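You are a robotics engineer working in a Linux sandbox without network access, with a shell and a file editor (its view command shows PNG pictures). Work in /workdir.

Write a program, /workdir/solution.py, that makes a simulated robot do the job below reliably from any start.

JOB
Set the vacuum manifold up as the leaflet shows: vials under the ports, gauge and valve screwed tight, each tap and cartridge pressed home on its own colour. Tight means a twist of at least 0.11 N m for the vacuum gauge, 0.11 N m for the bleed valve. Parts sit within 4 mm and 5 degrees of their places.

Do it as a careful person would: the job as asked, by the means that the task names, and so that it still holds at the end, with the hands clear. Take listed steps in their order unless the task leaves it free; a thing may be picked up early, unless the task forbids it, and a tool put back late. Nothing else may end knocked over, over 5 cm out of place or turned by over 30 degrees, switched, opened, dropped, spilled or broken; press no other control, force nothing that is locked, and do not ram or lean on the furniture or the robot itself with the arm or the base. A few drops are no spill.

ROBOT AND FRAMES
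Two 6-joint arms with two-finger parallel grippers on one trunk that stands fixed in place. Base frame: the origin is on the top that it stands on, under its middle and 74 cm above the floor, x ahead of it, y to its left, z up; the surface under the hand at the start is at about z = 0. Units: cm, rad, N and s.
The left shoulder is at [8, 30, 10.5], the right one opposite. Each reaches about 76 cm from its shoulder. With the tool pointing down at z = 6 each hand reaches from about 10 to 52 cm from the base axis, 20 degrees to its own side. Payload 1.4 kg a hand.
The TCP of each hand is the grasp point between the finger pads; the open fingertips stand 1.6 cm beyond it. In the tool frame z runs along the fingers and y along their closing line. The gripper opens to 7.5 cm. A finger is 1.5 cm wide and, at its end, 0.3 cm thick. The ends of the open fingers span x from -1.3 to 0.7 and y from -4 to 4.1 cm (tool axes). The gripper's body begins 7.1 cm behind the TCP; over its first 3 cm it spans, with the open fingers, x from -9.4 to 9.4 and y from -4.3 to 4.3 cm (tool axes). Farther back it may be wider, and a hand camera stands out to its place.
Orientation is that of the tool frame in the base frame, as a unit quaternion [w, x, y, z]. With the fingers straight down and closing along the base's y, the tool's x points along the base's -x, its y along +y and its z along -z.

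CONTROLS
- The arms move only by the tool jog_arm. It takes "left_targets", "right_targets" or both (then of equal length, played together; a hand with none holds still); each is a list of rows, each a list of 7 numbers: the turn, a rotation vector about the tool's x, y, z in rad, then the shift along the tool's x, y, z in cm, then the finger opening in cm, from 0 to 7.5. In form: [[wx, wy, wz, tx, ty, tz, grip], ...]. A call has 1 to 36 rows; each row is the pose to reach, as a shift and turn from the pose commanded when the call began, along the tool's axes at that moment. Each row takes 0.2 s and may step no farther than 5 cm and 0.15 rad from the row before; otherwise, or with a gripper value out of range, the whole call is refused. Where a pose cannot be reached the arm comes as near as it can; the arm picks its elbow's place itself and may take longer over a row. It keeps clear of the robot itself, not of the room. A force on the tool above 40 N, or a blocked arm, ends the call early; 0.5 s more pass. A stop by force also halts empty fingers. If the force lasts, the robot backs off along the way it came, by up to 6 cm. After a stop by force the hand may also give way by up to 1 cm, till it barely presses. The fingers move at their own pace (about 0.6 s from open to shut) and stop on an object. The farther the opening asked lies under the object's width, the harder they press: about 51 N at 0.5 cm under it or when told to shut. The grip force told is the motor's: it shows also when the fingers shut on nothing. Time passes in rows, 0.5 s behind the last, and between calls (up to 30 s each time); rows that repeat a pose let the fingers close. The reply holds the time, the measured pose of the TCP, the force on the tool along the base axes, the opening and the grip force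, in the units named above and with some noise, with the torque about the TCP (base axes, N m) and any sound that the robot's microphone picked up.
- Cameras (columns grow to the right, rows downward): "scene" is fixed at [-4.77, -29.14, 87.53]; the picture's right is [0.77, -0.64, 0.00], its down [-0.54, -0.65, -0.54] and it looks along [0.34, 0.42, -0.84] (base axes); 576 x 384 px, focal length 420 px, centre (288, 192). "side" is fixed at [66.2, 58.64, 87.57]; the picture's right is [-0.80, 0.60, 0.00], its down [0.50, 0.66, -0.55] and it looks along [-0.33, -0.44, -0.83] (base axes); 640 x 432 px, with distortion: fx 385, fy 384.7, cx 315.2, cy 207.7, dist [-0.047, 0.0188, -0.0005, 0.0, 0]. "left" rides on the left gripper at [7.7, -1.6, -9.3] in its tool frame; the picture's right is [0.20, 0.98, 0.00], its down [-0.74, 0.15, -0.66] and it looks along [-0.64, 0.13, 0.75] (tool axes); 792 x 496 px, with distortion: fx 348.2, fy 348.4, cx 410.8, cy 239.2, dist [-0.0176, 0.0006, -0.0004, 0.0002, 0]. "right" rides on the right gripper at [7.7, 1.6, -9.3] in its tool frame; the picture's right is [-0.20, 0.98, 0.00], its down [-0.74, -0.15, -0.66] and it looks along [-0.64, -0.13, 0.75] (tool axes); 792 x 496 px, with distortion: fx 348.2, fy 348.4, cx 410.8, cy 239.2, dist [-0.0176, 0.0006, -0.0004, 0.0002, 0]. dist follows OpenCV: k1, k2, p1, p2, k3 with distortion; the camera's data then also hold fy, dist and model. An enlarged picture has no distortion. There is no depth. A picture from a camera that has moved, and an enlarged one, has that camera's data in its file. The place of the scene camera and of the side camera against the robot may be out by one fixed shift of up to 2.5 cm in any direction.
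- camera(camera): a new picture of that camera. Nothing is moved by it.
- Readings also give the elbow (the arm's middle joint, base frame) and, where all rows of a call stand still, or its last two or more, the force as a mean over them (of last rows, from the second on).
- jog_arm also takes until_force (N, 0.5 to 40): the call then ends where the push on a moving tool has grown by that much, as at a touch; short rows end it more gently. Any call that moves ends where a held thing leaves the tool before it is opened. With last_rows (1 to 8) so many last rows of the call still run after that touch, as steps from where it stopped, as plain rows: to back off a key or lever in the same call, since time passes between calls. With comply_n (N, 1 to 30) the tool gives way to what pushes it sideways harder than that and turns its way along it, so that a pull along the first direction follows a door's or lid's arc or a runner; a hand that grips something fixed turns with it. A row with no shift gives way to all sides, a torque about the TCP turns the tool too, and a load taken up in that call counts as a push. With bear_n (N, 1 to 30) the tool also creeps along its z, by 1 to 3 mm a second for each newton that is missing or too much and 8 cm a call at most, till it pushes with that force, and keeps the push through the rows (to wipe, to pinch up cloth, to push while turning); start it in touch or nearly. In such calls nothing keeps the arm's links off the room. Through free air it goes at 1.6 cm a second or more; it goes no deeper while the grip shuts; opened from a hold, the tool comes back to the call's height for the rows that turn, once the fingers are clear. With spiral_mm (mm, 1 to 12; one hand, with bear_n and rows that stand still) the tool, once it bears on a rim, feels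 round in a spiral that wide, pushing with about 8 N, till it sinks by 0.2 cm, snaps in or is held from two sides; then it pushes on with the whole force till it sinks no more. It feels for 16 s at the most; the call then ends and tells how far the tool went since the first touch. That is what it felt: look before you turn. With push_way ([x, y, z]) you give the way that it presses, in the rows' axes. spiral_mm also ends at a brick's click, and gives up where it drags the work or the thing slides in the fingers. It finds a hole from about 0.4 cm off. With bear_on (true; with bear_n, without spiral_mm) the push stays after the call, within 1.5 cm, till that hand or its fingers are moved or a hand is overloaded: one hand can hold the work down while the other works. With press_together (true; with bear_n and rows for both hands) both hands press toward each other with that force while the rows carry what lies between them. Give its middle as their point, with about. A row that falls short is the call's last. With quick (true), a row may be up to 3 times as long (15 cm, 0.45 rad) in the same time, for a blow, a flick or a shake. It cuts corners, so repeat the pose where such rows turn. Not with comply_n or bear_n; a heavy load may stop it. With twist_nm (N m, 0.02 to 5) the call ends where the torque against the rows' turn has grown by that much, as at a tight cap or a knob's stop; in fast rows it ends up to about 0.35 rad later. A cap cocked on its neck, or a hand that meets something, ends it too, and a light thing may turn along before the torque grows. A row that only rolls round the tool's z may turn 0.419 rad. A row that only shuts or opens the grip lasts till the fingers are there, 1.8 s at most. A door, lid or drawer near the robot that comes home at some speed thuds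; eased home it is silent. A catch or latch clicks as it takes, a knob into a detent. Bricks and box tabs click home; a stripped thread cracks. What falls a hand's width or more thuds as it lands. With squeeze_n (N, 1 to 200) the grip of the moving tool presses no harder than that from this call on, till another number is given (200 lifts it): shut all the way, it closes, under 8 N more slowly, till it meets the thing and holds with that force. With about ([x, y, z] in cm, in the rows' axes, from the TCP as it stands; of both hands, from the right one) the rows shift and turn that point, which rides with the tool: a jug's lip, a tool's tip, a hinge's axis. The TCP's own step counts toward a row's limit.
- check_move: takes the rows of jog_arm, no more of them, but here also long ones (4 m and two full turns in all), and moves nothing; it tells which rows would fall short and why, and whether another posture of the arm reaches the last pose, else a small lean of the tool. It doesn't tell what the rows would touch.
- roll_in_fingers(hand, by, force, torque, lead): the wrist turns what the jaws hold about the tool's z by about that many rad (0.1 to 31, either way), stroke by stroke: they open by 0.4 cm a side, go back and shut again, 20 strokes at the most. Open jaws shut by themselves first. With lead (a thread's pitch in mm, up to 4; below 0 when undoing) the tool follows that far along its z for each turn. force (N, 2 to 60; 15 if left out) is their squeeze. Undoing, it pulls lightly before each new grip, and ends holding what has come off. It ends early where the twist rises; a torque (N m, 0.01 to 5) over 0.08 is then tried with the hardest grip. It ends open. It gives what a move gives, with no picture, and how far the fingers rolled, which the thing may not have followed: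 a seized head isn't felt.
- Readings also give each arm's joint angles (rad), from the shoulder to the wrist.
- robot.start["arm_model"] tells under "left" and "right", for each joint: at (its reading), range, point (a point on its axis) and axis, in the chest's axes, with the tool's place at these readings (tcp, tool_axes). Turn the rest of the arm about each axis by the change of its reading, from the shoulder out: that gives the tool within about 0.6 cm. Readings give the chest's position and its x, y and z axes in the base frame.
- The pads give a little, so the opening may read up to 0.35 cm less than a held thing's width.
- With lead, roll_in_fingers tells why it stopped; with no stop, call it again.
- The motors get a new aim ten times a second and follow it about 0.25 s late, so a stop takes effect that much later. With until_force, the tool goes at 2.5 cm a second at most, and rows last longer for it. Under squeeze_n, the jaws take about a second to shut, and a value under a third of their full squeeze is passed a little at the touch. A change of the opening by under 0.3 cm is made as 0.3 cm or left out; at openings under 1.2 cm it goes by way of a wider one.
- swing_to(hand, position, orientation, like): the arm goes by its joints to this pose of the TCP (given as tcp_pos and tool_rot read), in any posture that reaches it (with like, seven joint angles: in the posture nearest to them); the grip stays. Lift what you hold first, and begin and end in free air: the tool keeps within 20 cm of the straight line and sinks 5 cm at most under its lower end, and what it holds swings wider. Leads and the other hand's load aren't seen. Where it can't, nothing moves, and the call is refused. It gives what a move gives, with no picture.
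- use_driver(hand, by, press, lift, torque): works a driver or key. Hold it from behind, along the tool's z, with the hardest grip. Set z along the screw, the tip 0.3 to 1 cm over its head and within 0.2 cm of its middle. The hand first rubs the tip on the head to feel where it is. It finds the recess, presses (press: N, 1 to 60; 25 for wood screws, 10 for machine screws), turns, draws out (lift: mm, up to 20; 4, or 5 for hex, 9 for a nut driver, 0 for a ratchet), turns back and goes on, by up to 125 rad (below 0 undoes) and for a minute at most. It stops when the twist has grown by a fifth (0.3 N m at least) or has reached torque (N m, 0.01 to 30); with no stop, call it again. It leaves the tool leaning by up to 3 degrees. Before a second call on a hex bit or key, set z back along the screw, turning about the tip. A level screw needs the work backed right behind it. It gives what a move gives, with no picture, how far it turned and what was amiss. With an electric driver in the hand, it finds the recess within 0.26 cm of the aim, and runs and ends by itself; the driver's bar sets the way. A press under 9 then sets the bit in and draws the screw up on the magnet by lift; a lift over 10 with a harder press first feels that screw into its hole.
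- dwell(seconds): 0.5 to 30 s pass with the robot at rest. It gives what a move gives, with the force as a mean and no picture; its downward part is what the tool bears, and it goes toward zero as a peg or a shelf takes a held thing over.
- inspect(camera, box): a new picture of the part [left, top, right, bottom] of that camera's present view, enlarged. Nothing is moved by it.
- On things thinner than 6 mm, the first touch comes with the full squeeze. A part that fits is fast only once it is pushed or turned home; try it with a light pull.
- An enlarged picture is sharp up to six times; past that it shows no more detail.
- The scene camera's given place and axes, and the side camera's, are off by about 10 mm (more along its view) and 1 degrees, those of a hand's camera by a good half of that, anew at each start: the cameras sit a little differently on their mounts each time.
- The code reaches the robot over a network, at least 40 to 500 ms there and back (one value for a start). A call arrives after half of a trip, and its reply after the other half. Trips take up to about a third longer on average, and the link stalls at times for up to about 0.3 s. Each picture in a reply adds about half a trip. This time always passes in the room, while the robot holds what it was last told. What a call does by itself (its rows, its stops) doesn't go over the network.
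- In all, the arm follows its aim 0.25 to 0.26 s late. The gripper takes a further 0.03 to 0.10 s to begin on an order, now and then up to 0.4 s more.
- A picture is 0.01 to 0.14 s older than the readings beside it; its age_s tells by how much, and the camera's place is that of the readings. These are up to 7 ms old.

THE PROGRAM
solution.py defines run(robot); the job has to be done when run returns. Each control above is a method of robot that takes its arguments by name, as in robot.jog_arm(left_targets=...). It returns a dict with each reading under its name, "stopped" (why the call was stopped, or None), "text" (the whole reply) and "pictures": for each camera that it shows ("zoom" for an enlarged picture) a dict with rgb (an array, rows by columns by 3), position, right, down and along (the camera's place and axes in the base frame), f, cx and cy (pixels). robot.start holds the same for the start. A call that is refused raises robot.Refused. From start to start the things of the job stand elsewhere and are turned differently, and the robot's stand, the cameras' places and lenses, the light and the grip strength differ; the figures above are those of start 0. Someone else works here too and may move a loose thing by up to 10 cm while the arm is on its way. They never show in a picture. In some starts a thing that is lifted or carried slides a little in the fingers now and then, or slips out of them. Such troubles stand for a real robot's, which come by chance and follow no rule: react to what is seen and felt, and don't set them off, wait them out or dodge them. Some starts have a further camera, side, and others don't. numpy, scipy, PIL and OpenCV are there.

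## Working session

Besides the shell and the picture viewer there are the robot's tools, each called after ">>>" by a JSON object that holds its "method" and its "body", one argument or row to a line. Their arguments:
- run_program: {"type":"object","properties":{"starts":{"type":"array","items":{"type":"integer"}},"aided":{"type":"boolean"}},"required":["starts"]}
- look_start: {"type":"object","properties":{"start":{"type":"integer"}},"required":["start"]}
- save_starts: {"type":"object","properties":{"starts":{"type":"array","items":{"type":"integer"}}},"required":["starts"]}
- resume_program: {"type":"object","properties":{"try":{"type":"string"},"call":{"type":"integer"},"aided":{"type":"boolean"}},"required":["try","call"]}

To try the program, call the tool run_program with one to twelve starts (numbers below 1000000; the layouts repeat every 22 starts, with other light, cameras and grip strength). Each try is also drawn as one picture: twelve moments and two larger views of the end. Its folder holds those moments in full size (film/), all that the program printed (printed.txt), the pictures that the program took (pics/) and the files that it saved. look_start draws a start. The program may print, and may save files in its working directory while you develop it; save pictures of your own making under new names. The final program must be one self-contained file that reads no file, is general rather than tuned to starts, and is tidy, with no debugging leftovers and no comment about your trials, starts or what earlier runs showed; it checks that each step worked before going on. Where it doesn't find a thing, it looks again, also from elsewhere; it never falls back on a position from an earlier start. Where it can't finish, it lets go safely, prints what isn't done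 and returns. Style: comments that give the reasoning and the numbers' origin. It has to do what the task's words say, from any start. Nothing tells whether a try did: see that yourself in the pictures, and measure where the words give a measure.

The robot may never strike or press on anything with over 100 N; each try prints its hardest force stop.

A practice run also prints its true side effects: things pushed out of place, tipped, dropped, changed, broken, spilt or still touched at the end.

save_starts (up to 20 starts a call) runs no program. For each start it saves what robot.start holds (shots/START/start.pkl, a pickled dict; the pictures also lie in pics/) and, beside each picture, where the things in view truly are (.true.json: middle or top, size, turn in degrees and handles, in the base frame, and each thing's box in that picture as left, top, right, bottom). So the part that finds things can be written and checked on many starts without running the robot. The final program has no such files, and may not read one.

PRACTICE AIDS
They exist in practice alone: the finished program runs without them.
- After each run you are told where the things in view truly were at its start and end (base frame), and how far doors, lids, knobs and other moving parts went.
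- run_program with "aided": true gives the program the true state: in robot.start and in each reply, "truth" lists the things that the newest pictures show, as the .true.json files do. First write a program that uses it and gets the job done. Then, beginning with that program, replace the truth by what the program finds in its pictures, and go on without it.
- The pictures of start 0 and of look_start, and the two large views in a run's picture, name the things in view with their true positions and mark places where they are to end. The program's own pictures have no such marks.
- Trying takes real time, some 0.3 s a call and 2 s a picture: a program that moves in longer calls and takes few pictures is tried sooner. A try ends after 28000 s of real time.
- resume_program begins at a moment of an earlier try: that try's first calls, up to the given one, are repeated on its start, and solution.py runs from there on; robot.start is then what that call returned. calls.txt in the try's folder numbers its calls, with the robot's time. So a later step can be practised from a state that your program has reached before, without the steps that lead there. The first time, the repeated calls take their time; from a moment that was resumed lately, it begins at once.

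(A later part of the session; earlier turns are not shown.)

```bash
cd /workdir; cat src/l_fit.py
```

```text
from k_hands import *  #dev


# ======================================================================================
# Setting a part into its place, watched by both hands' cameras
# ======================================================================================

PRESSED = ("tap", "cartridge")
FASTENED = ("gauge", "valve", *PRESSED)
# The glass shows too faintly to aim a plate within its play of 0.16 cm. So it goes in as a lid goes into a box: one corner
# dips in, slides to the end wall, its long side is let in and slides to the long wall, and then the rest is let in.
# For each stage: how far that corner is past its place, along and across; the two slopes; its height over the rim.
DIP = np.array([[-0.7, -0.7, 0.06, 0.12, 0.7], [-0.7, -0.7, 0.06, 0.12, -0.7], [0.4, -0.7, 0.06, 0.12, -0.7],
                [0.4, -0.7, 0, 0.12, -0.7], [0.15, 0.45, 0, 0.12, -0.7], [0.15, 0.45, 0, 0, -1.1]])
CORNERS = np.array([[10.3 * s, 4.8 * t, 0] for s in (-1, 1) for t in (-1, 1)])


class Displaced(Trouble):
    """The manifold has to be found anew."""


class Place:
    """Where a part belongs: on base, at seat in that thing's frame. marks: the things that show where the seat is.
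    Heights above the seat: at depth its foot meets the mouth, under inside it has found the hole, at lift it is free."""

    def __init__(self, base, seat, inside, depth, lift, marks):
        self.base, self.seat, self.marks = base, seat, marks
        self.inside, self.depth, self.lift = inside, depth, lift

    @property
    def pose(self):
        return self.base.pose @ self.seat


class Sight:
    """A part's pose in its seat's frame. found, anchored: whether the part, and what it belongs on, were seen."""

    def __init__(self, offset, found=True, anchored=True):
        self.found, self.anchored = found, anchored
        self.aside, self.height, self.tilt = norm(offset[:2, 3]), offset[2, 3], angle_between(offset[:3, 2], EZ)


class Fitter(Hands):
    def __init__(self, robot):
        super().__init__(robot)
        self.built, self.manifold_is_fresh = [self.tank], False
        self.make_places()

    def make_places(self):
        tank, rack, cover = self.tank, self.rack, self.cover
        self.places = {rack: Place(tank, shift(0, 0, TANK_FLOOR), 8.6, TANK_TOP - TANK_FLOOR, 10.4, [tank]),
                       cover: Place(tank, shift(0, 0, TANK_TOP - COVER_UNDER), 1.1, COVER_UNDER, 3.5, [tank, rack])}
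        for vial, tap, cartridge, port in zip(self.vials, self.taps, self.cartridges, PORTS):
            self.places[vial] = Place(rack, shift(*port, VIAL_SEAT), 3.5, RACK_TOP - VIAL_SEAT, 9.5, [rack])
            self.places[tap] = Place(cover, flat(*port, -PI / 2, PORT_TOP - 0.63), 0.39, 0.63, 2.1, [cover])
            self.places[cartridge] = Place(tap, shift(0, 0, 3.58 - 0.75), 0.52, 0.75, 2.2, [cover, tap])
        for fitting in self.fittings:
            self.places[fitting] = Place(cover, shift(*BOSSES[fitting.kind], BOSS_TOP - SCREWED_IN), 0.52, 0.56, 2.1, [cover])

    def move_manifold(self, move):
        for thing in self.built:
            thing.pose = move @ thing.pose

    def watch(self, arm, part, tools):
        """Bring the other hand to where its camera shows the part's place, while this one goes through these poses."""
        place = self.places[part]
        if part.kind in KINDS:
            P = apply(place.pose, EZ * place.depth) + np.r_[np.outer([0.25, 0.8, 1.5, 2.2], EZ), circle(0, 0, 0.1, 1.2, 4)[:, :3]]
        else:
            P = apply(self.tank.pose, rectangle(span(11.5), span(6), TANK_TOP + 0.3, 4, 2)[:, :3])
        arm.planned = list(arm.model.solve(np.array(tools))[0])
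        own = unit(arm.model.camera(arm.planned[0])[:3, 3] - P.mean(0)) * [1, 1, 0]

        def merit(sides):
            # This hand's camera cannot tell how far along its view a thing lies; the watcher has to, from the side.
            across = np.abs(np.cross(sides, own)[:, 2]) / max(norm(own), 0.3)
            lowest = 0.2 if part.kind in KINDS else 0.45        # only from above does a plate show how it is turned
            return (0.35 + across) * (1 - 0.4 * sides[:, 2] ** 2) * np.clip((sides[:, 2] - lowest) / 0.1 + 1, 0, 1)

        try:
            self.post(self.other(arm), P, arm.solids(arm.planned[0]) + self.world.fixed + self.world.opaque([part]), merit)
        finally:
            arm.planned = []

    def measure(self, arm, part, loose=1.0):
        """Picture the part and its place from both hands. Returns the part's pose in the frame of its seat.

        Three twists are unknown: of the part in the jaws, of the manifold, and of the watcher's camera against this
        hand's. Each fit of one thing to one picture narrows them down, as in a Kalman filter."""
        place, held = self.places[part], part.holder is arm
        seat = place.pose
        M = arm.tool @ inv(part.grip) if held else part.pose
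        x, P = np.zeros(18), np.zeros((18, 18))
        P[:6, :6] = covariance_in(np.eye(4), part.grip, IN_JAWS * loose) if held else spread(3, [0.1, 0.1, 0.3])
        P[6:12, 6:12], P[12:, 12:] = spread([0.4, 0.4, 1], [0.25, 0.25, 0.15]) * loose, spread(0.4, 0.25)
        mouth = apply(seat, EZ * place.depth)
        found = set()
        scores = []  #dev
        for camera in (arm, self.other(arm)):
            if part.kind in KINDS:
                view = np.array([mouth, middle_of(part, M), apply(M, EZ * 0)])
                picture = self.close_up(camera, view, 2.5 if camera is arm else 3.5)
            else:
                picture = self.eyes.take(camera, mouth, 13) if camera is not arm else self.eyes.take(arm)
            if held and camera is arm:
                M = arm.model.tool(picture.q) @ inv(part.grip)
            for thing in [part, *place.marks] if camera is arm else [*place.marks, part]:
                start = M if thing is part else thing.pose
                J, to_thing = np.zeros((6, 18)), adjoint(inv(start) @ seat)
                J[:, :6] = np.eye(6) * (thing is part)
                J[:, 6:12], J[:, 12:] = to_thing * (thing is not part), to_thing * (camera is not arm)
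                expected = start @ from_twist(J @ x)
                # One picture is not to be believed beyond the shapes' own errors: 1 % in depth, 0.015 cm across.
                aim = middle_of(part, M) if thing is part else mouth
                ray = aim - picture.pose[:3, 3]
                noise = spread(0.7 if thing.kind in KINDS else 0.15, [0.015, 0.015, 0.008 * norm(ray)])
                S = J @ P @ J.T + covariance_in(start, frame(ray, [0.3, 0.5, 0.1], aim), noise)
                in_front = part.shape.placed(M @ from_twist(x[:6])) if held and thing is not part and part.kind != "vial" else []
                before, picture.robot = picture.robot, picture.robot + in_front
                result = self.sought(thing, expected, picture, S, 1.5 * (thing is place.marks[0]))
                picture.robot = before
                change = to_twist(inv(expected) @ result.pose)
                surprise = change @ np.linalg.solve(S, change)
                scores.append((round(float(result.score), 2), int(result.seen), int(surprise)))  #dev
                # The farther a fit lies from what was expected, the better it has to be.
                if result.score > 0.3 + min(surprise / 80, 0.2) and result.seen > 12:
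                    found.add(thing)
                    gain = P @ J.T @ np.linalg.inv(S)
                    x = x + gain @ change
                    P = P - gain @ (S - np.linalg.inv(np.linalg.inv(S) + result.info)) @ gain.T
        self.move_manifold(seat @ from_twist(x[6:12]) @ inv(seat))
        if held:
            part.grip = trued(inv(from_twist(x[:6])) @ part.grip)
        else:
            part.pose = M @ from_twist(x[:6])
        offset = inv(place.pose) @ M @ from_twist(x[:6])
        J = np.c_[adjoint(inv(seat) @ M), -np.eye(6), np.zeros((6, 6))]  #dev
        J = (adjoint(inv(shift(offset[:3, 3]))) @ J)[3:]  #dev
        doubt = np.sqrt(np.diag(J @ P @ J.T))  #dev
        log("   measure", scores, "grip", tw(x[:6]), "base", tw(x[6:12]), "cam", tw(x[12:]), "\n        offset", offset[:3, 3], "tilt", np.degrees(offset[:2, 2]).round(1), "yaw", round(np.degrees(yaw_of(offset)), 1), "doubt", doubt)  #dev
        return Sight(offset, part in found, bool(found - {part}))

    def aim_for(self, arm, tool):
        """The tool pose that puts the load on its seat. A round part keeps the turn that it has at the pose tool."""
        part = arm.load
        seat = self.places[part].pose
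        if part.kind in KINDS:
            seat = seat @ turn(EZ, yaw_of(inv(seat) @ tool @ inv(part.grip)))
        return seat @ part.grip

    def from_seat(self, arm):
        """Where the load's foot is in the frame of its seat, by the joints' readings."""
        return (inv(self.places[arm.load].pose) @ arm.tool @ inv(arm.load.grip))[:3, 3]

    def line_up(self, arm, tool):
        """Carry the load to just over its place. Returns the tool's pose at the seat, and the rise to the hover."""
        part, place = arm.load, self.places[arm.load]
        self.reach(arm, shift(0, 0, place.lift) @ tool)
        self.check_load(arm)
        hover = shift(0, 0, min(place.lift, place.depth + 1.4))
        self.watch(arm, part, [hover @ tool, tool])
        # It may have slid on the way. These long things would meet the tank before the cameras have told that.
        seen = part.kind not in FASTENED and self.look_at_load(arm)
        for k in range(3):
            tool = self.aim_for(arm, tool)
            if norm(arm.miss(hover @ tool, inv(part.grip)[:3, 3])) > 0.4:
                arm.move(hover @ tool, 0.6)
            sight = self.measure(arm, part)
            self.check_load(arm)
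            seen = seen or sight.found or self.look_at_load(arm)
            if sight.anchored and seen and sight.aside < 0.5 and sight.tilt < 0.06 and sight.height > place.depth + 0.5:
                break
            if not sight.anchored and k == 0:
                self.watch(arm, part, [hover @ tool, tool])
            elif not sight.anchored and (part.kind in KINDS or not self.manifold_is_fresh):
                raise Displaced("the manifold is not where it was seen")
            elif not sight.anchored:
                break
        if not seen or self.from_seat(arm)[2] < place.depth + 0.2:
            raise Trouble(f"the {part.name} cannot be held over its place")
        return tool, hover

    def dip(self, arm, corner):
        """The postures that work a plate into the tank, this corner first, and their least room to the joints' limits."""
        place, (s, t) = self.places[arm.load], np.sign(corner[:2])
        x, y, along, across, z = (np.interp(np.arange(21) / 4, np.arange(6), column) for column in DIP.T)
        M = shift(corner + np.c_[s * x, t * y, place.depth + z]) @ pose(rot(np.c_[-t * across, s * along, 0 * z])) @ shift(-corner)
        Q, reach = arm.model.solve(place.pose @ M @ arm.load.grip)
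        return np.clip(Q, Q_LOW, Q_HIGH), reach.min()

    def lower_plate(self, arm, tool):
        """Set the rack into the tank, or the cover onto it."""
        plate, place = arm.load, self.places[arm.load]
        tool, hover = self.line_up(arm, tool)
        for corner in sorted(CORNERS, key=lambda corner: -self.dip(arm, corner)[1])[:3]:
            Q = self.dip(arm, corner)[0]
            arm.move(arm.model.tool(Q[0]), 0.6)
            arm.follow(Q, False)
            self.look_at_load(arm)      # where it has landed on the rim, it has turned in the jaws
            offset = inv(place.pose) @ arm.tool @ inv(plate.grip)
            log("   dip", corner[:2], "reach", round(self.dip(arm, corner)[1], 2), "corners", apply(offset, CORNERS)[:, 2] - place.depth, "at", offset[:2, 3], round(np.degrees(yaw_of(offset)), 1), "force", arm.force)  #dev
            if apply(offset, CORNERS)[:, 2].max() < place.depth - 0.45:
                # It now bears on two walls, and so tells best where the tank stands.
                self.move_manifold(place.pose @ flat(*offset[:2, 3] - 0.1 * np.sign(corner[:2]), yaw_of(offset)) @ inv(place.pose))
                if self.sink(arm, 0):
                    return
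            arm.move(hover @ self.aim_for(arm, tool), 0.6, False)
            self.measure(arm, plate)
        self.manifold_is_fresh = False
        raise Displaced(f"the {plate.name} does not go in")

    def sink(self, arm, lowest):
        """Lower the load that has entered its place, by stages, so that it bears with little force where it catches."""
        foot, caught = inv(arm.load.grip)[:3, 3], 0
        while caught < 3:
            height = max(self.from_seat(arm)[2] - 2.5, lowest)
            aim = shift(0, 0, height - 0.2 * (height == 0)) @ self.aim_for(arm, arm.tool)
            arm.move(aim, 0.45, False)
            self.check_load(arm)
            log("   sink", round(height, 2), self.from_seat(arm), "force", arm.force)  #dev
            if self.from_seat(arm)[2] > height + 0.6:
                caught += 1
                above = shift(0, 0, self.from_seat(arm)[2] + 0.6) @ self.aim_for(arm, arm.tool)
                arm.move(above, 0.45, False)
                arm.settle(above, foot, 0.08, 3, 0.15, False)
            elif height == lowest:
                return True
        return False

    def set_in(self, arm, tool):
        """Lower the load's foot into its hole. Returns the tool's pose at the seat.

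        A descent ends about 0.12 cm off and the holes take a part from about 0.2 cm off, so now and then it lands
        on the rim. That does no harm: the cameras tell where it has landed, and it is lifted and lowered again."""
        part, place = arm.load, self.places[arm.load]
        tool, hover = self.line_up(arm, tool)
        drift = np.zeros(3)
        for k in range(8):
            tool, foot = self.aim_for(arm, tool), inv(part.grip)[:3, 3]
            # Should the cameras be wrong alike each time, later tries feel round the aim.
            aim = shift(0.2 * (k > 2) * np.array([np.cos(2.4 * k), np.sin(2.4 * k), 0]) - drift) @ tool
            if k:
                arm.move(hover @ aim, 0.6, False)
            start = arm.settle(hover @ aim, foot, 0.08, 4, 0.15)
            arm.move(shift(0, 0, place.inside - 0.8) @ aim, 0.35, False)
            drift += 0.4 * (arm.miss(aim, foot) - start - drift) * [1, 1, 0]
            left = self.from_seat(arm)
            log("   peck", k, "start", start, "left", left, "force", arm.force)  #dev
            self.check_load(arm)
            if place.inside > 1 and left[2] < place.inside - 0.2:
                return tool
            sight = self.measure(arm, part, 0.5)
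            # A thread sinks in so little that its place has to tell; anything else cannot be so low outside its hole.
            if sight.height < place.inside and sight.aside < (0.2 if part.kind in BOSSES else 0.45):
                return self.aim_for(arm, tool)
        arm.move(shift(0, 0, place.lift) @ tool, 0.6, False)
        raise Trouble(f"the {part.name} does not go in")
```

```bash
cd /workdir; cat src/m_job.py
```

```text
from l_fit import *  #dev
from harness import save, STATE, Tap  #dev
import traceback  #dev


# ======================================================================================
# Pressing home and screwing tight
# ======================================================================================

HOME = 0.08         # cm. A tap or a cartridge that has not snapped in rests 0.1 to 0.2 cm too high; the cameras tell 0.04.
TWIST = 0.18        # N m beyond the joints' friction: well over the 0.11 asked for, as that friction varies by 0.04
# The jaws slip at a twist of about 0.7 x squeeze x radius, and so cannot strip a thread.
SLIP, MOST_SLIP = 0.26, 0.45


class Fastener(Fitter):
    def press(self, arm):
        """Push the load till it is heard to snap in, and let it go in any case: lifting it might lift the cover.
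        It takes at 21 to 25 N, and only if the push is straight. The robot counts an arm that stays wound up so far
        as blocked, so the hard pushes are short. The last ones rock the part, in case it is not as upright as it looks."""
        part, snaps = arm.load, arm.snaps
        foot, upright, lean = inv(part.grip)[:3, 3], self.aim_for(arm, arm.tool), np.zeros(3)
        pushes = [([8], 0)] + [([force, force, 8], 0) for force in (18, 23, 27, 31)] + [([29, 29, 8], 0.03)] * 4
        part.presses += 1

        def posture(lean):
            return arm.model.solve(shift(apply(arm.tool, foot)) @ pose(rot(lean) @ upright[:3, :3]) @ shift(-foot))[0]

        try:
            for k, (forces, rock) in enumerate(pushes):
                self.check_load(arm)
                try:
                    arm.push(forces, foot, posture(lean + rock * rot(k * PI / 2 * EZ) @ EX))
                    lean += 0.5 * np.clip(to_twist(upright @ inv(arm.tool))[:3], -0.03, 0.03) * (rock == 0)
                except Stopped:
                    pass
                log("   press", forces[0], "of", round(arm.strength(arm.q, foot)), self.from_seat(arm), arm.force, "lean", np.degrees(to_twist(arm.tool @ inv(upright))[:3]).round(1), "open", arm.opening, "snaps", arm.snaps - snaps)  #dev
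                if part.snaps + arm.snaps > snaps:
                    break
            arm.push([1.5], foot, posture(lean))
            log("   eased", self.from_seat(arm), arm.force)  #dev
        finally:
            self.let_go(arm, upright @ inv(part.grip))
            part.snaps += arm.snaps - snaps

    def arc(self, arm, tool, axis, angles, opening):
        """Postures in which the tool has turned by these angles round an upright axis, and which of them are free."""
        tools = shift(axis) @ turn(EZ, angles) @ shift(-axis) @ tool
        Q, reach = arm.model.solve(tools, 2)
        free = (reach > 0.07) & (arm.model.solve(shift(0, 0, 1) @ tools, 1)[1] > 0.04)
        if free.any():
            free[free] = self.world.room(arm, Q[free], opening, 0.5, [*self.fittings, *self.arms.values()])[0] > 0.3
        return Q, free & (np.abs(np.diff(Q, axis=0, prepend=Q[:1])).max(1) < 0.4)

    def start_thread(self, arm):
        """Turn the load as far as the grip that brought it lets it be turned, so that it stands safely."""
        foot = apply(arm.tool, inv(arm.load.grip)[:3, 3])
        Q, free = self.arc(arm, shift(0, 0, -0.8) @ arm.tool, foot, -0.1 * np.arange(30), arm.opening)
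        Q = Q[:np.argmin(np.r_[free, False])]
        try:
            if len(Q):
                arm.follow(Q, False)
            log("   turned", len(Q) * 0.1, self.from_seat(arm), arm.force)  #dev
            arm.push([1], PAD)
        finally:
            self.let_go(arm)

    def best_stroke(self, part):
        """How far the part can be turned clockwise in one go, and the arm and the grip at the start of that."""
        grips, angles, strokes = GRIPS[part.kind], -0.13 * np.arange(75), []
        M = shift(part.pose[:3, 3])
        for arm, k in itertools.product(self.arms.values(), np.flatnonzero((grips.slants < 1) & (grips.costs < 0.25))):
            free = self.arc(arm, M @ grips.poses[k], M[:3, 3], angles, grips.widths[k] + 1.8)[1]
            for first in np.flatnonzero(free & ~np.r_[False, free[:-1]]):
                count = np.argmin(np.r_[free[first:], False])
                spare = max(count - 24, 0) // 2
                angle, grip = 0.13 * (count - 2 * spare - 1), turn(EZ, angles[first + spare]) @ grips.poses[k]
                tried = sum(side == arm.side and norm(to_twist(inv(M @ grip) @ tool)[:3]) < 0.3 for side, tool in part.failed)
                strokes.append((np.log(angle + 0.01) - 1.2 * grips.slants[k] - grips.costs[k] - tried, angle, arm, grip))
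        if not strokes or max(s[1] for s in strokes) < 0.3:
            raise NoWay(f"there is no room to turn the {part.name}")
        return max(strokes, key=lambda s: s[0])[1:]

    def screw(self, part):
        """Turn a fitting that stands in its boss, stroke by stroke, till it has borne the twist in two grips running."""
        angle, arm, grip = self.best_stroke(part)
        log("   strokes", arm.side, round(angle, 2), np.degrees(angle_between(grip[:3, 2], -EZ)).round())  #dev
        radius = HOLDS[part.kind][0]
        part.width, opening = 2 * radius, 2 * radius + 1.8
        angles = np.linspace(0, -angle, int(angle / 0.12) + 3)
        tools = shift(part.pose[:3, 3]) @ turn(EZ, [0, -angle / 2, -angle]) @ grip
        part.failed.append((arm.side, tools[0]))
        self.reach(arm, shift(0, 0, 2.5) @ tools[0], opening)
        self.watch(arm, part, tools)
        frictions, slip, passed, borne = [0.07], SLIP, 0, 0
        try:
            for n in range(int(32 / angle) + 8):        # the thread takes 16 to 19 rad
                sight = self.measure(arm, part)
                if not sight.anchored:
                    raise Displaced("the manifold is not where it was seen")
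                if not sight.found or sight.aside > 0.35 or sight.tilt > 0.2:
                    part.pose = None
                    raise Trouble(f"the {part.name} does not stand in its boss")
                if borne >= 2 and sight.height < 0.13:
                    return self.done(part)
                axis = np.r_[self.places[part].pose[:2, 3], part.pose[2, 3]]
                tool = shift(axis) @ grip
                if n:       # the way back, with open jaws, tells how much of the torque that is read is friction
                    arm.follow(self.arc(arm, tool, axis, angles[:passed][::-1], opening)[0])
                    frictions.append(abs(arm.torque[2]))
                else:
                    arm.move(tool, 0.45)
                arm.settle(tool, PAD, 0.15, 3)
                arm.set_grip(0, slip / (0.007 * radius))
                if not is_between_jaws(arm, part):
                    raise Trouble(f"the jaws have not shut on the {part.name}")
                # Aiming 0.6 cm too low presses the thread in with about 3 N.
                Q = self.arc(arm, shift(0, 0, -np.clip(2 * sight.height, 0, 0.6)) @ tool, axis, angles, opening)[0]
                # Jaws that slip for long walk off the part, so near the end the twist is read every half radian.
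                passed, twists = 0, []
                for piece in np.array_split(Q, int(angle / (0.55 if sight.height < 0.2 else 1.5)) + 1):
                    arm.follow(piece, False)
                    passed, twists = passed + len(piece), twists + [arm.torque[2] - np.median(frictions)]
                    if twists[-1] > TWIST:
                        break
                log("   stroke", n, "slip", round(slip, 2), "open", arm.opening, "twist", np.array(twists), "friction", round(frictions[-1], 2), "force", arm.force)  #dev
                arm.set_grip(opening)
                borne = borne + 1 if twists[-1] > TWIST else 0
                if not borne and sight.height < 0.06 and twists[-1] > 0.4 * TWIST:      # the jaws slip too early
                    slip = min(1.25 * slip, MOST_SLIP)
            raise Trouble(f"the {part.name} does not get tight")
        finally:
            arm.set_grip(opening)
            if part.pose is not None:
                self.draw_off(arm, part)

    def done(self, part):
        """Note that a part is in its place. What is fast stands exactly on its seat."""
        log("SET", part.name)  #dev
        if part.kind in FASTENED:
            seat = self.places[part].pose
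            part.pose = seat @ turn(EZ, yaw_of(inv(seat) @ part.pose))
        self.built.append(part)
        self.manifold_is_fresh = False


# ======================================================================================
# The job
# ======================================================================================

def clearance(grips, M):
    """For each grip on a thing at M, the height of the hand's lowest point, from the side where that is highest."""
    balls, heights = hand_balls("left", round(grips.widths.max() + 0.9, 1)), []
    for tools in M @ grips.turns[:, None] @ grips.poses:
        low = (tools[:, 2, :3] @ balls[:, :3].T + tools[:, 2, 3:] - balls[:, 3] - 0.3 * (balls[:, 3] > 1)).min(1)
        heights.append(np.where(np.abs(tools[:, 2, 1]) < 0.45, low, -9))
    return np.max(heights, 0)


def releases(thing, grips, rest):
    """For each grip, the pose at which to let a thing go so that it settles into the pose rest, and the cost of that.
    Where the hand would meet the bench first, a part that is to lie is tipped a little or sinks the last millimetres."""
    lies = thing.kind in KINDS and abs(rest[2, 2]) < 0.9
    tips = np.array([0, 0.1, -0.1, 0.2, -0.2, 0.3, -0.3] if lies else [0])
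    poses = np.array([shift(0, 0, -foot_height(thing, M)) @ M for M in turn(EY, tips) @ rest])
    rises = np.maximum(0.06 - np.array([clearance(grips, M) for M in poses]), 0)
    costs = np.where(rises < (1 if lies else 0.01), 3 * rises + 6 * np.abs(tips)[:, None], np.inf)
    k = costs.argmin(0)
    return shift(np.outer(rises[k, np.arange(len(k))], EZ)) @ poses[k], costs.min(0)


@functools.cache
def rests_of(thing):
    """Each way to rest on the bench, with the cost of leaving the thing so from each grip, and the grips that take it so."""
    grips = GRIPS[thing.kind]
    return [(rest, releases(thing, grips, rest)[1] + (n > 0), clearance(grips, rest) > 0)      # the first is the safest
            for n, rest in enumerate(KINDS[thing.kind].poses if thing.kind in KINDS else [np.eye(4)])]


TANK_SHIFT = 3.6        # cm. The tank may end up to 5 cm from where it stood, and the work nudges it by some millimetres.


class Job(Fastener):
    def __init__(self, robot):
        super().__init__(robot)
        self.tank_is_settled = False

    def weakness(self, arm, part, Q):
        """What it costs if a part that is to be pressed home is held so that the arm cannot press hard."""
        return np.clip((36 - arm.strength(Q, PAD)) / 4, 0, 6) * (part.kind in PRESSED)

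    def putting(self, arm, part):
        place = self.places[part]
        mouth = apply(place.pose, EZ * place.depth)

        def drawbacks(tools, Q):
            # The hand's own camera has to look down on the place.
            steep = unit(apply(tools, arm.model.mount[:3, 3]) - mouth)[:, 2]
            return 2.5 * np.clip((0.45 - steep) / 0.3, 0, 1) + self.weakness(arm, part, Q)

        return Options(self.world, arm, part, place.pose, False, place.lift, extra=drawbacks)

    def put_costs(self, part):
        """For each arm, what it costs to set a part in with each grip. Any will do for one that has no place yet."""
        if self.places[part].base not in self.built:
            return {arm: GRIPS[part.kind].costs for arm in self.arms.values()}
        holder, part.holder = part.holder, None
        costs = {arm: self.putting(arm, part).cost + GRIPS[part.kind].costs for arm in self.arms.values()}
        part.holder = holder
        return costs

    def prospects(self, part):
        """As put_costs, but with a grip that does not suit its place the part may be put down and taken anew, twice."""
        costs = self.put_costs(part)
        for _ in range(2):
            best = np.minimum(*costs.values())
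            onward = np.min([np.minimum(leaving + best[takes].min(initial=20), 20) for _, leaving, takes in rests_of(part)], 0)
            costs = {arm: np.minimum(cost, onward + 4.5 + 3 * part.regrips + GRIPS[part.kind].costs) for arm, cost in costs.items()}
        return costs

    def plan(self, part, costs=None):
        """The cost, the arm to take the part with, and what each grip will cost later on."""
        costs = costs or self.prospects(part)
        return min(((self.best_grip(arm, part, later).cost, arm, later) for arm, later in costs.items()), key=lambda plan: plan[0])

    def plan_aside(self, part):
        """As plan, for a part that is only to be put elsewhere."""
        return self.plan(part, {arm: GRIPS[part.kind].costs for arm in self.arms.values()})

    @contextlib.contextmanager
    def as_if_set(self, parts):
        """For a look ahead: these parts are in their places meanwhile."""
        before, built = [(part.pose, part.last_pose) for part in parts], self.built
        for part in parts:
            part.pose, self.built = self.places[part].pose, self.built + [part]
        try:
            yield
        finally:
            self.built = built
            for part, poses in zip(parts, before):
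                part.pose, part.last_pose = poses

    def effort(self, part):
        """What it would cost to set a part in that lay in the open: 1 to 5 where its place is in good reach."""
        return min(cost[rests_of(part)[0][2]].min() for cost in self.prospects(part).values())

    def most_pressing(self, parts):
        """These parts, or the one of them that has to go first because the others would bar the way to its place."""
        if parts[0].kind not in PRESSED:
            return parts
        with self.as_if_set(parts):
            crowded = {part: self.effort(part) for part in parts}
        hard = {part: self.effort(part) for part in parts if crowded[part] > 4.5}
        barred = [part for part in hard if crowded[part] > hard[part] + 1.5]
        return [max(barred, key=hard.get)] if barred else parts

    def worst_effort(self, move):
        """That of the parts at the manifold's ends, were the tank moved so."""
        before, worst = self.tank.pose, 0
        self.tank.pose = move @ before
        with contextlib.ExitStack() as ahead:
            ahead.enter_context(self.as_if_set([self.rack, self.cover]))
            for step in (self.fittings, self.taps, self.cartridges):
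                worst = max(worst, self.effort(step[0]), self.effort(step[-1]))
                ahead.enter_context(self.as_if_set(step))
        self.tank.pose = before
        return worst

    def make_reachable(self):
        """A port next to one arm's foot is too near for that arm and too far for the other. Then the empty tank is drawn
        a little way off by a wall, which is lifted by a hair so that the tank cannot tip."""
< truncated lines 272-274 >
... -EX, -EY) if present > 6 else ():
            way = TANK_SHIFT * tank.pose[:3, :3] @ outward
            swept = apply(shift(np.outer([0.5, 1], way)) @ tank.pose, tank.balls[:, :3])
            if room_between(self.world.fixed + self.world.solids([tank]), swept, tank.balls[:, 3], 1).min() > 0.7:
                costs, effort = np.where(walls @ outward > 0.9, GRIPS["tank"].costs, np.inf), self.worst_effort(shift(way))
                for arm in self.arms.values():
                    grasp = self.best_grip(arm, tank, costs, 2, lambda tools, Q: 99 * (inverse(arm.side, shift(way) @ tools)[1] < 0.07))
                    choices += [(effort + 0.2 * grasp.cost, arm, grasp, way)] * bool(grasp.cost < 20 and effort < present - 1)
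        log("EFFORT", round(present, 1), [(round(c[0], 1), c[1].side, c[3]) for c in choices])  #dev
        if not choices:
            return
        _, arm, grasp, way = min(choices, key=lambda choice: choice[0])
        before, tank.width = tank.pose, grasp.width
        self.reach(arm, shift(0, 0, 3) @ grasp.tool, 3.4)
        try:
            self.close_on(arm, tank, grasp.tool, HOLDS["tank"][3])
            start, aim = arm.tool, shift(EZ) @ grasp.tool
            arm.move(aim, 0.35, False)
            for _ in range(2):      # the second pull makes up for what the arm has given way
                aim = shift((way - (arm.tool - start)[:3, 3]) * [0.9, 0.9, 0]) @ aim
                arm.move(aim, 0.3, False)
                log("   drawn", (arm.tool - start)[:3, 3], arm.force, arm.opening)  #dev
            drawn = shift((arm.tool - start)[:3, 3] * [1, 1, 0])
            arm.move(drawn @ grasp.tool, 0.3, False)
            before = drawn @ before
        finally:
            tank.pose = before
            arm.set_grip(3.4)
            self.draw_off(arm, tank)
        self.seek_manifold()

    def free_spots(self, arm, part, count):
        """Random level poses on the bench that have room for the part, the roomiest more often."""
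        P = self.bench_points()
        tank = box(*(span(half + 3) for half in TANK_HALF), (0, TANK_TOP)).moved(self.tank.pose)
        solids = self.world.fixed + self.world.solids([part]) + [tank]
        room = np.min([s.gap(P) - 3 * (s.centre[2] + s.extent[2] > 5) for s in solids], 0)
        far = norm(P[:, :2] - [8, 30 * SIDES[arm.side]], axis=1)
        size = 12.5 if part.kind not in KINDS else 5.5 if part.kind in ("cartridge", "vial") else 3.5
        weight = (np.clip(room - size + 1, 0, 5) + 1e-6) * (far > 14) * (far < 55)
        return shift(RANDOM.choice(P, count, p=weight / weight.sum()) * [1, 1, 0]) @ turn(EZ, RANDOM.uniform(-PI, PI, count))

    def stage(self, arm):
        """Put the load down where one of the hands can take it in a better grip."""
        part, found = arm.load, []
        part.regrips += 1
        later = self.prospects(part)
        for n, (rest, _, takes) in enumerate(rests_of(part)):
            (released,), (risk,) = releases(part, present_grip(part), rest)
            least, costs = min(cost[takes].min(initial=np.inf) for cost in later.values()), []
            if risk + (n > 0) + least + 2 >= min((f[0] for f in found), default=np.inf):
                continue
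            for spot in self.free_spots(arm, part, 250):
                down = Options(self.world, arm, part, spot @ released, False, 3)
                if np.isfinite(down.cost[0]):
                    again = min((Options(self.world, each, part, spot @ rest, True, 4, takes & (cost < least + 4)).cost + cost).min()
                                for each, cost in later.items())
                    costs.append(down.cost[0] + min(again, least + 10) + 0.02 * norm(spot[:3, 3] - arm.tool[:3, 3]))
                    found.append((costs[-1] + risk + (n > 0), down.tool[0], spot @ rest))
                    if np.sum(np.array(costs) < least + 6) >= 8 or len(costs) >= 40:
                        break
        if not found:
            return self.put_back(arm)
        cost, tool, M = min(found, key=lambda f: f[0])
        log("stage", part.name, len(found), "cost", round(cost, 1), middle_of(part, M), "slope", round(M[2, 2], 2))  #dev
        self.put_down(arm, tool, M)

    def fit_in(self, arm, tool):
        part = arm.load
        part.failed.append((arm.side, tool))
        part.misses += 1
        (self.set_in if part.kind in KINDS else self.lower_plate)(arm, tool)
        if part.kind in BOSSES:
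            return self.start_thread(arm)
        if part.kind in PRESSED:
            self.press(arm)
        else:
            if part.kind == "vial":     # a push would wedge it beside the lower hole, which it finds by itself
                self.sink(arm, 1.3)
                arm.settle(shift(0, 0, 1.3) @ self.aim_for(arm, tool), inv(part.grip)[:3, 3], 0.1, 2, 0.15, False)
                arm.move(shift(0, 0, 0.25) @ self.aim_for(arm, tool), 0.35, False)
                log("   down", self.from_seat(arm), "force", arm.force)  #dev
            arm.push([0], PAD)
            self.let_go(arm, self.aim_for(arm, arm.tool) @ inv(part.grip))
        self.accept(arm, part)

    def accept(self, arm, part):
        """Look whether a part that was let go sits in its place."""
        place, sight = self.places[part], self.measure(arm, part)
        if not sight.found:
            self.watch(arm, part, [arm.tool])
            sight = self.measure(arm, part)
        if part.kind in PRESSED:        # the snap tells more than the height; without it, only three hard presses do
            sits = part.snaps > 0 and sight.height < 0.3 or part.presses >= 3 and sight.height < HOME
        else:       # a vial's height is hard to see; one that has caught on the rack's middle plate stands 0.8 cm too high
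            sits = sight.height < (0.55 if part.kind == "vial" else 0.45)
        if not sight.found and part.kind != "vial" and part.snaps < 1:
            part.pose = None
        aside, tilt = (0.4, 0.12) if part.kind in KINDS else (0.9, 0.04)        # a plate is compared with the faint glass
        if part.pose is None or not sits or sight.aside > aside or sight.tilt > tilt:
            part.snaps = 0
            raise Trouble(f"the {part.name} does not sit in its place")
        if part.kind not in KINDS:
            self.move_manifold(flat(*part.pose[:2, 3], yaw_of(part.pose)) @ inv(flat(*place.pose[:2, 3], yaw_of(place.pose))))
        self.done(part)

    def has_entered(self, part):
        """Whether a part that is to be fastened stands in its hole. It may be fast, so it must not be lifted."""
        if part.pose is None or part.kind not in FASTENED:
            return False
        sight = Sight(inv(self.places[part].pose) @ part.pose)
        return sight.aside < 0.35 and sight.height < self.places[part].depth + 0.15 and sight.tilt < 0.2

    def fasten(self, part):
        if part.kind in BOSSES:
            return self.screw(part)
        costs = {arm: np.minimum(cost, 12) for arm, cost in self.put_costs(part).items()}
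        arm = min(costs, key=lambda arm: self.best_grip(arm, part, costs[arm], 1).cost)
        self.grasp(arm, part, costs[arm], 1)
        self.watch(arm, part, [arm.tool])
        self.measure(arm, part)
        self.press(arm)
        self.accept(arm, part)

    def seek(self, part):
        """Look for a part round where it was last, on the manifold too, and then on the whole bench."""
        bench = self.bench_points()
        lid = apply(self.tank.pose, lattice([-10, -5, 0], [10, 5, 0], 2.5).reshape(-1, 3))
        lid[:, 2] = TANK_TOP + 2 if self.cover in self.built else TANK_FLOOR + RACK_TOP + 0.8
        everywhere = np.vstack([bench, lid])
        areas = [] if part.last_pose is None else [everywhere[norm(everywhere[:, :2] - part.last_pose[:2, 3], axis=1) < 14]]
        for P in areas + [bench]:
            self.pictures = []
            if P is bench:
                for side in SIDES:
                    self.look_over(P, side, 5)
            else:
                self.look_at(P, 3 if part.kind in KINDS else 4, distance=(24, 45) if part.kind in KINDS else (32, 48))
            self.search([part], P, 3 if part.kind in KINDS else 2)
            if part.pose is not None:
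                return
        raise Trouble(f"the {part.name} was not found")

    def seek_manifold(self):
        """The plate that was last set in shows better than the glass."""
        for arm in self.arms.values():
            if arm.load in (self.rack, self.cover):     # it would hide the view
                self.put_back(arm)
        top = next(t for t in (self.cover, self.rack, self.tank) if t in self.built)
        before, self.pictures = top.pose, []
        P = before[:3, 3] + lattice([-12, -12, 4], [12, 12, 4], 3).reshape(-1, 3)
        self.look_at(P, 4, distance=(32, 48), elevation=(40, 90), but=self.built)
        try:
            self.search([top], P, 2, 0 if top is self.tank else before[2, 3])
        finally:
            now, top.pose = top.pose, before
        if now is None:
            raise Trouble("the manifold was not found")
        # Its ends look alike, but nobody has turned it round.
        self.move_manifold(now @ turn(EZ, PI * (np.cos(yaw_of(now) - yaw_of(before)) < 0)) @ inv(before))
        self.manifold_is_fresh = True

    def loose(self):
        return [t for t in (self.rack, self.cover, *self.parts) if t not in self.built and t.pose is not None]

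    def hemmed_in(self):
        """A part that lies so near the tank that the cover would keep the hands from it."""
        near = [t for t in self.loose() if t.kind in KINDS and min(s.gap(middle_of(t)) for s in self.tank.solids) < 10]
        with self.as_if_set([self.cover]):
            costs = [self.plan_aside(t)[0] for t in near]
        return [t for t, cost in zip(near, costs) if cost > 5 and self.plan_aside(t)[0] < cost - 1.5]

    def advance(self, parts):
        """Do the next thing toward setting these parts in."""
        for arm in self.arms.values():
            if arm.load is not None:
                options = self.putting(arm, arm.load) if arm.load in parts and arm.load.misses < 2 else None
                return self.fit_in(arm, options.tool[0]) if options and np.isfinite(options.cost[0]) else self.stage(arm)
        if not self.tank_is_settled:
            self.tank_is_settled = True
            return self.make_reachable()
        for part in filter(self.has_entered, parts):
            return self.fasten(part)
        for part in self.hemmed_in() if self.cover in parts else ():
            log("HEMMED", part.name)  #dev
            return self.take(self.plan_aside(part)[1], part, GRIPS[part.kind].costs)
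        parts, plans = self.most_pressing(parts), []
        for part in parts:
            if part.pose is not None and not any(plan[0] < 5 for plan in plans):
                plans.append((*self.plan(part), part))
        if all(np.isinf(plan[0]) for plan in plans):
            for part in parts:
                if part.pose is None:
                    return self.seek(part)
            # What is left lies too close to other things: clear the nearest of these away.
            middle = middle_of(parts[0])
            near = sorted((min(s.gap(middle) for s in t.solids), n, t) for n, t in enumerate(self.loose()) if t is not parts[0])
            plans = [(cost + gap, arm, later, t) for gap, _, t in near[:3] if gap < 9 for cost, arm, later in [self.plan_aside(t)]]
        cost, arm, later, part = min(plans, key=lambda plan: plan[0], default=(np.inf,) * 4)
        if np.isinf(cost):
            name, parts[0].pose = parts[0].name, None       # a new look may show that it lies otherwise
            raise NoWay(f"no grip on the {name}")
        log("PLAN", part.name, round(cost, 1))  #dev
        self.take(arm, part, later)

    def recover(self, trouble):
        for arm in self.arms.values():
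            if arm.adrift:
                arm.set_grip(arm.grip)      # for a reading of the jaws at rest
                arm.anchor()
            part = arm.load
            if part is not None and not is_between_jaws(arm, part):
                part.pose = arm.tool @ inv(part.grip)
                part.holder = arm.load = part.pose = None
                arm.set_grip(min(part.width + 1.5, 7.5))
        if isinstance(trouble, Displaced):
            self.seek_manifold()
        elif isinstance(trouble, (Stopped, NoWay)):        # most often the other arm was too near
            for arm in sorted(self.arms.values(), key=lambda arm: -arm.tool[2, 3]):
                if arm.load is None:
                    self.park(arm)

    def steps(self):
        """In the leaflet's order."""
        if STATE.get("short"):  #dev
            return [self.rack], [self.cover], self.taps[:3], self.cartridges[:3]  #dev
        return [self.rack], self.vials, [self.cover], self.fittings, self.taps, self.cartridges

    def do_step(self, step):
        """Set these parts in, and tell whether that has worked. A part needs two or three moves if all goes well."""
        trouble = None
        for _ in range(10 + 6 * len(step)):
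            parts = [p for p in step if p not in self.built]
            parts = [p for p in parts if self.places[p].base in self.built]  #dev
            if not parts or STATE["clock"] > STATE["until"]:  #dev
                break  #dev
            try:
                save(self, f"s{STATE['calls']}")  #dev
                self.recover(trouble)
                trouble = None
                self.advance(parts)
            except (Trouble, ValueError) as error:      # the latter from a fit that has broken down
                log("TROUBLE", error if isinstance(error, Trouble) else traceback.format_exc())  #dev
                trouble = error
            if all(part in self.built for part in step):
                return True
        return STATE["clock"] < STATE["until"]  #dev
        return False

    def withdraw(self):
        """Put down what is still held, and take both hands clear of the work."""
        for arm in 2 * sorted(self.arms.values(), key=lambda arm: arm.load is not None):
            try:
                self.recover(None)
                if arm.load is not None:
                    self.stage(arm)
                self.park(arm)
            except Trouble as trouble:
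                print("While leaving:", trouble)


def run(robot):
    robot = Tap(robot)  #dev
    job = Job(robot)
    try:
        job.look_round()
        log("missing", [t.name for t in job.world.things.values() if t.pose is None])  #dev
        save(job, "survey")  #dev
        all(job.do_step(step) for step in job.steps())
    except Trouble as trouble:
        print("Giving up:", trouble)
    except Exception:  #dev
        log(traceback.format_exc())  #dev
    finally:
        job.withdraw()
    left = [part.name for step in job.steps() for part in step if part not in job.built]
    print("Not done: " + ", ".join(left) if left else "The manifold is set up.")
    log("END", left)  #dev
```

```bash
cd /workdir; cat dev/lg.sh; dev/lg.sh 015_start49 243 312
```

```text
#!/bin/bash
# lg.sh RUN first last : compact log between two call numbers
python3 - "$@" <<'P'
import sys,re
run,a,b=sys.argv[1],int(sys.argv[2]),int(sys.argv[3]); n=0; full=len(sys.argv)>4
txt=open(f'/workdir/runs/{run}/log.txt').read().replace('\n        offset',' offset')
for l in txt.splitlines():
    m=re.match(r'\[(\d+) ',l)
    if m: n=int(m[1])
    if a<=n<=b and ' paint ' not in l:
        l=re.sub(r' c\d+ p\d+\]',']',l); l=re.sub(r' +',' ',l).replace('[ ','[').replace(' ]',']')
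        if not full: l=re.sub(r' grip \[.*cam \[[^]]*\]| doubt.*|; the commanded pose.*','',l)
        print(l[:240 if full else 170])
P
[243 t568] measure [(0.77, 57, 0), (0.74, 34, 0), (0.57, 140, 2), (0.87, 60, 2)] offset [-0.02 0.03 -0.01] tilt [1. -0.9] yaw -79.7
[243 t568] SET yellow tap
[243 t568] PLAN red cartridge 3.9
[246 t578] take red cartridge right slant 48 width 1.6 open 2.4 askew 0 score 0.88 101 moved [0.22 -0.01 -0.02] at [49.13 8.19 0.9]
[251 t585] close on [-0.13 0.2 0.3] [-0.04 -0. -0.01] spare 0.4
[252 t586] opening 1.43 want 1.6
[254 t588] in hand 0.94 77 [-0.5 0.8 -0.8 0.05 -0.02 -0.07] opening 1.43
[256 t598] post left stays 174 17 worth 0.99 far 36 up 0.18
[258 t598] measure [(0.93, 72, 0), (0.73, 201, 2), (0.0, 0, 0), (0.67, 69, 0), (0.76, 82, 0), (0.82, 109, 0)] offset [0.24 -0.25 1.91] tilt [0.6 -0.5] yaw 170.1
[262 t603] peck 0 start [-0.07 -0.01 -0.03] left [-0.04 0.34 0.77] force [2.8 0.4 4.7]
[264 t603] measure [(0.95, 75, 0), (0.78, 166, 3), (0.4, 5, 0), (0.72, 67, 0), (0.73, 75, 0), (0.94, 101, 0)] offset [0. 0.04 0.65] tilt [-0.6 -2.2] yaw 170.7
[270 t611] peck 1 start [0.16 0.13 0.08] left [-0.06 0.28 0.82] force [2.1 0. 5.]
[272 t611] measure [(0.93, 73, 0), (0.75, 163, 1), (0.21, 14, 0), (0.68, 63, 0), (0.7, 80, 0), (0.93, 98, 0)] offset [0.01 0.05 0.71] tilt [-0.6 -2.5] yaw 170.6
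[278 t619] peck 2 start [0.11 0.09 -0.03] left [-0.06 0.15 0.85] force [2. -2.5 6.8]
[280 t619] measure [(0.96, 75, 0), (0.78, 164, 0), (0.23, 13, 0), (0.68, 62, 0), (0.71, 80, 1), (0.9, 101, 0)] offset [0.02 0.05 0.8] tilt [-0. -2.5] yaw 170.7
[283 t624] peck 3 start [-0.06 -0.03 0.] left [0.31 0. 0.87] force [5.1 -2.3 9.1]
[285 t624] measure [(0.96, 73, 0), (0.76, 166, 2), (0.6, 15, 0), (0.65, 65, 0), (0.73, 82, 1), (0.92, 108, 0)] offset [0.22 0.18 0.71] tilt [0.4 -1.6] yaw 170.7
[287 t627] peck 4 start [-0.03 0. -0.06] left [-0.07 0.08 0.62] force [1.3 -1.3 7.4]
[289 t627] measure [(0.95, 76, 0), (0.75, 165, 0), (0.11, 9, 0), (0.66, 64, 0), (0.74, 80, 1), (0.93, 100, 0)] offset [0.01 0.02 0.62] tilt [-0.5 -1.5] yaw 170.8
[295 t635] peck 5 start [-0.04 0.01 0.13] left [0.05 -0.16 0.71] force [3.3 -1.4 5.9]
[297 t635] measure [(0.96, 76, 0), (0.75, 166, 1), (0.0, 0, 0), (0.65, 63, 0), (0.76, 80, 1), (0.93, 102, 1)] offset [-0.01 0.03 0.61] tilt [-0.4 -1.6] yaw 170.8
[303 t643] peck 6 start [-0.08 -0.07 0.01] left [0.16 0.17 0.68] force [0. -1.5 5.]
[305 t643] measure [(0.93, 76, 0), (0.71, 168, 0), (0.71, 7, 0), (0.63, 67, 0), (0.71, 72, 1), (0.91, 102, 1)] offset [0.19 0.02 0.66] tilt [-0.2 -1.7] yaw 170.8
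[309 t649] peck 7 start [0.04 -0.02 0.04] left [0.04 -0.07 0.68] force [1.8 -2. 5.6]
[311 t649] measure [(0.96, 76, 0), (0.74, 166, 0), (0.17, 6, 0), (0.65, 63, 0), (0.72, 80, 1), (0.92, 100, 1)] offset [0. 0.03 0.61] tilt [-1.1 -1.5] yaw 170.4
[312 t650] TROUBLE the red cartridge does not go in
```

```bash
cd /workdir; dev/lg.sh 015_start47 330 376 | tail -32; echo; dev/lg.sh 015_start48 470 502 | tail -18; echo; dev/lg.sh 015_start51 585 616 | tail -16
```

```text
[330 t772] peck 3 start [-0.05 -0. -0.14] left [-0.35 -0.16 0.7] force [-4.2 -1. 6.8]
[332 t772] measure [(0.89, 37, 0), (0.53, 87, 0), (0.2, 59, 0), (0.52, 196, 2), (0.84, 80, 0), (0.91, 91, 2)] offset [-0.22 -0.21 0.7] tilt [2.4 0.5] yaw -121.6
[336 t779] peck 4 start [0.01 0.04 -0.01] left [0.46 -0.29 0.09] force [-0.1 -2.2 1.8]
[338 t779] measure [(0.94, 36, 0), (0.54, 111, 5), (0.61, 77, 2), (0.58, 187, 4), (0.81, 80, 1), (0.92, 85, 0)] offset [0.8 0.06 -0.01] tilt [1.1 1.5] yaw -120.8
[344 t789] peck 5 start [-0.01 0.13 0.08] left [-0.22 -0.06 0.7] force [-3.7 -0.6 6.9]
[346 t789] measure [(0.92, 37, 0), (0.55, 94, 0), (0.73, 55, 1), (0.59, 185, 5), (0.76, 82, 1), (0.92, 95, 0)] offset [-0.08 0.02 0.68] tilt [2.8 1.9] yaw -121.3
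[349 t795] peck 6 start [0.03 -0.07 0.07] left [-0.19 -0.26 0.68] force [-0.4 -1.8 7.3]
[351 t795] measure [(0.89, 36, 0), (0.48, 88, 0), (0.74, 57, 0), (0.62, 183, 5), (0.81, 78, 1), (0.89, 96, 0)] offset [-0.06 0.01 0.68] tilt [2.5 0.4] yaw -120.6
[353 t800] peck 7 start [0.07 0.03 -0.07] left [-0.01 -0.07 0.82] force [-2.5 0.4 8.1]
[355 t800] measure [(0.89, 38, 0), (0.52, 97, 1), (0.73, 55, 0), (0.6, 176, 4), (0.81, 80, 1), (0.87, 94, 0)] offset [0.12 -0.26 0.78] tilt [2.5 1.4] yaw -121.3
[356 t802] TROUBLE the yellow cartridge does not go in
[360 t824] post left 444 106 worth 0.8 far 31 up 0.36
[362 t824] measure [(1.0, 46, 0), (0.65, 66, 1), (0.02, 51, 0), (0.46, 115, 3), (1.0, 54, 1), (0.78, 55, 2)] offset [0.1 0.2 2.13] tilt [-0.3 -1.3] yaw -53.1
[365 t830] peck 0 start [0.01 0. -0.05] left [-0.22 -0.17 0.53] force [1.2 -1.7 8.1]
[367 t830] measure [(1.0, 35, 0), (0.67, 27, 0), (0.37, 65, 2), (0.43, 119, 1), (1.0, 52, 1), (0.58, 60, 0)] offset [-0.09 -0.03 0.49] tilt [2.1 -0.1] yaw -53.5
[368 t832] press 8 of 36 [-0.16 -0.06 0.26] [-1.5 -1. 6.6] lean [0.4 -0.7 0.] open 1.43 snaps 0
[369 t835] SAID heard: snap
[369 t835] press 18 of 36 [0.06 -0. -0.22] [-2. 0.8 6.5] lean [-0.9 0.5 -0.1] open 1.43 snaps 1
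[370 t836] eased [0.02 -0.05 -0.17] [0.2 2.6 3.1]
[374 t841] measure [(0.97, 105, 1), (0.44, 27, 0), (0.6, 5, 0), (0.43, 115, 0), (0.92, 50, 0), (0.92, 95, 4)] offset [0.22 -0.12 -0.13] tilt [-0.2 -0.2] yaw -53.7
[374 t841] SET yellow cartridge
[374 t841] PLAN green cartridge 5.3
[376 t848] take green cartridge right slant 78 width 1.6 open 2.4 askew 0 score 0.9 126 moved [0.12 0.12 -0.02] at [44.39 -51.68 0.92]

[471 t831] post right 573 91 worth 0.58 far 29 up 0.23
[473 t831] measure [(1.0, 33, 0), (0.77, 216, 0), (0.0, 0, 0), (0.56, 321, 1), (0.76, 63, 0), (0.82, 50, 0)] offset [0.05 -0.03 2.45] tilt [-0.7 0.4] yaw -16.5
[478 t837] peck 0 start [0.05 -0.04 -0.06] left [0.51 -0.09 0.85] force [-0.2 -3.5 8.]
[480 t837] measure [(1.0, 33, 0), (0.73, 184, 0), (0.0, 0, 0), (0.56, 308, 1), (0.12, 66, 0), (0.77, 44, 0)] offset [0.41 -0.1 0.73] tilt [-1.4 1.6] yaw -16.0
[486 t846] peck 1 start [0.05 -0.13 0.22] left [0.45 -0.15 0.84] force [1.4 -3.2 7.1]
[488 t846] measure [(1.0, 33, 0), (0.75, 187, 0), (0.0, 0, 0), (0.59, 311, 1), (0.17, 66, 0), (0.75, 44, 0)] offset [0.41 -0.09 0.72] tilt [-2.8 1.3] yaw -16.3
[491 t850] peck 2 start [-0.04 0.01 -0.16] left [-0.28 0.02 0.25] force [-0.2 -2.9 6.]
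[493 t850] measure [(1.0, 33, 0), (0.73, 204, 0), (0.23, 13, 0), (0.6, 320, 1), (0.43, 56, 1), (0.78, 37, 0)] offset [-0.33 0.12 0.09] tilt [-0.5 0.2] yaw -17.0
[494 t852] press 8 of 35 [-0.2 0.2 0.32] [-2.2 -0.6 8.8] lean [0.4 -0.6 0.2] open 1.36 snaps 0
[495 t855] press 18 of 35 [-0.33 0.16 0.38] [-4.2 -1.5 9.] lean [0.2 -0.3 -0.7] open 1.36 snaps 0
[496 t858] SAID heard: snap stops so far: 1
[496 t858] press 23 of 36 [-0.46 0.23 0.21] [-2.3 1.7 8.6] lean [0.4 0.5 -0.7] open 1.36 snaps 1
[497 t859] eased [-0.53 0.09 0.11] [0. 1.7 0.5]
[498 t861] SAID heard: thud stops so far: 1
[501 t863] measure [(0.36, 45, 0), (0.73, 193, 0), (0.82, 11, 0), (0.56, 324, 1), (0.9, 58, 0), (0.02, 64, 0)] offset [0.05 -0.05 0.01] tilt [0.3 0.1] yaw -16.5
[501 t863] SET green cartridge
[501 t863] PLAN yellow cartridge 7.4

[590 t1131] close on [-0.08 -0.28 0.09] [-0.05 0.1 -0.03] spare 0.9
[591 t1133] opening 1.43 want 1.6
[593 t1135] in hand 0.93 45 [-0.1 -0.9 -0.1 -0.03 0.01 0.1] opening 1.43
[595 t1145] post right stays 555 96 worth 0.8 far 32 up 0.23
[597 t1145] measure [(0.96, 49, 0), (0.77, 202, 0), (0.0, 0, 0), (0.5, 159, 0), (0.81, 77, 0), (0.93, 75, 0)] offset [-0.07 0.01 1.91] tilt [-1.2 -1.6] yaw 24.7
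[600 t1151] peck 0 start [0.03 0. -0.25] left [0.04 0.07 0.47] force [-2.8 -1.7 8.2]
[602 t1151] measure [(0.96, 49, 0), (0.76, 207, 0), (0.0, 0, 0), (0.39, 150, 0), (0.82, 71, 0), (0.96, 94, 1)] offset [-0.01 0.06 0.55] tilt [-0.8 0.] yaw 24.7
[606 t1159] peck 1 start [0.04 -0.06 0.09] left [0.03 0.12 0.66] force [-2.5 -2.5 7.7]
[608 t1159] measure [(0.94, 50, 0), (0.79, 203, 0), (0.0, 0, 0), (0.47, 145, 0), (0.82, 72, 0), (0.93, 98, 1)] offset [-0.02 0.07 0.52] tilt [-0.9 -1.1] yaw 24.5
[609 t1161] press 8 of 34 [-0.08 0.09 0.43] [-1.1 -1. 7.2] lean [1.1 -0.4 0.] open 1.43 snaps 0
[610 t1164] SAID heard: snap stops so far: 5
[610 t1164] press 18 of 34 [-0.17 0.03 -0.16] [1.1 -3.1 5.4] lean [0.4 0.3 0.3] open 1.43 snaps 1
[611 t1166] eased [-0.19 0.09 -0.12] [0.8 -5.1 3.5]
[615 t1169] measure [(1.0, 35, 0), (0.74, 195, 0), (0.0, 6, 0), (0.47, 156, 0), (0.78, 64, 0), (0.96, 85, 1)] offset [0.12 -0.1 -0.06] tilt [-1.5 1.1] yaw 24.5
[615 t1169] SET green cartridge
[615 t1169] PLAN red cartridge 8.1
```

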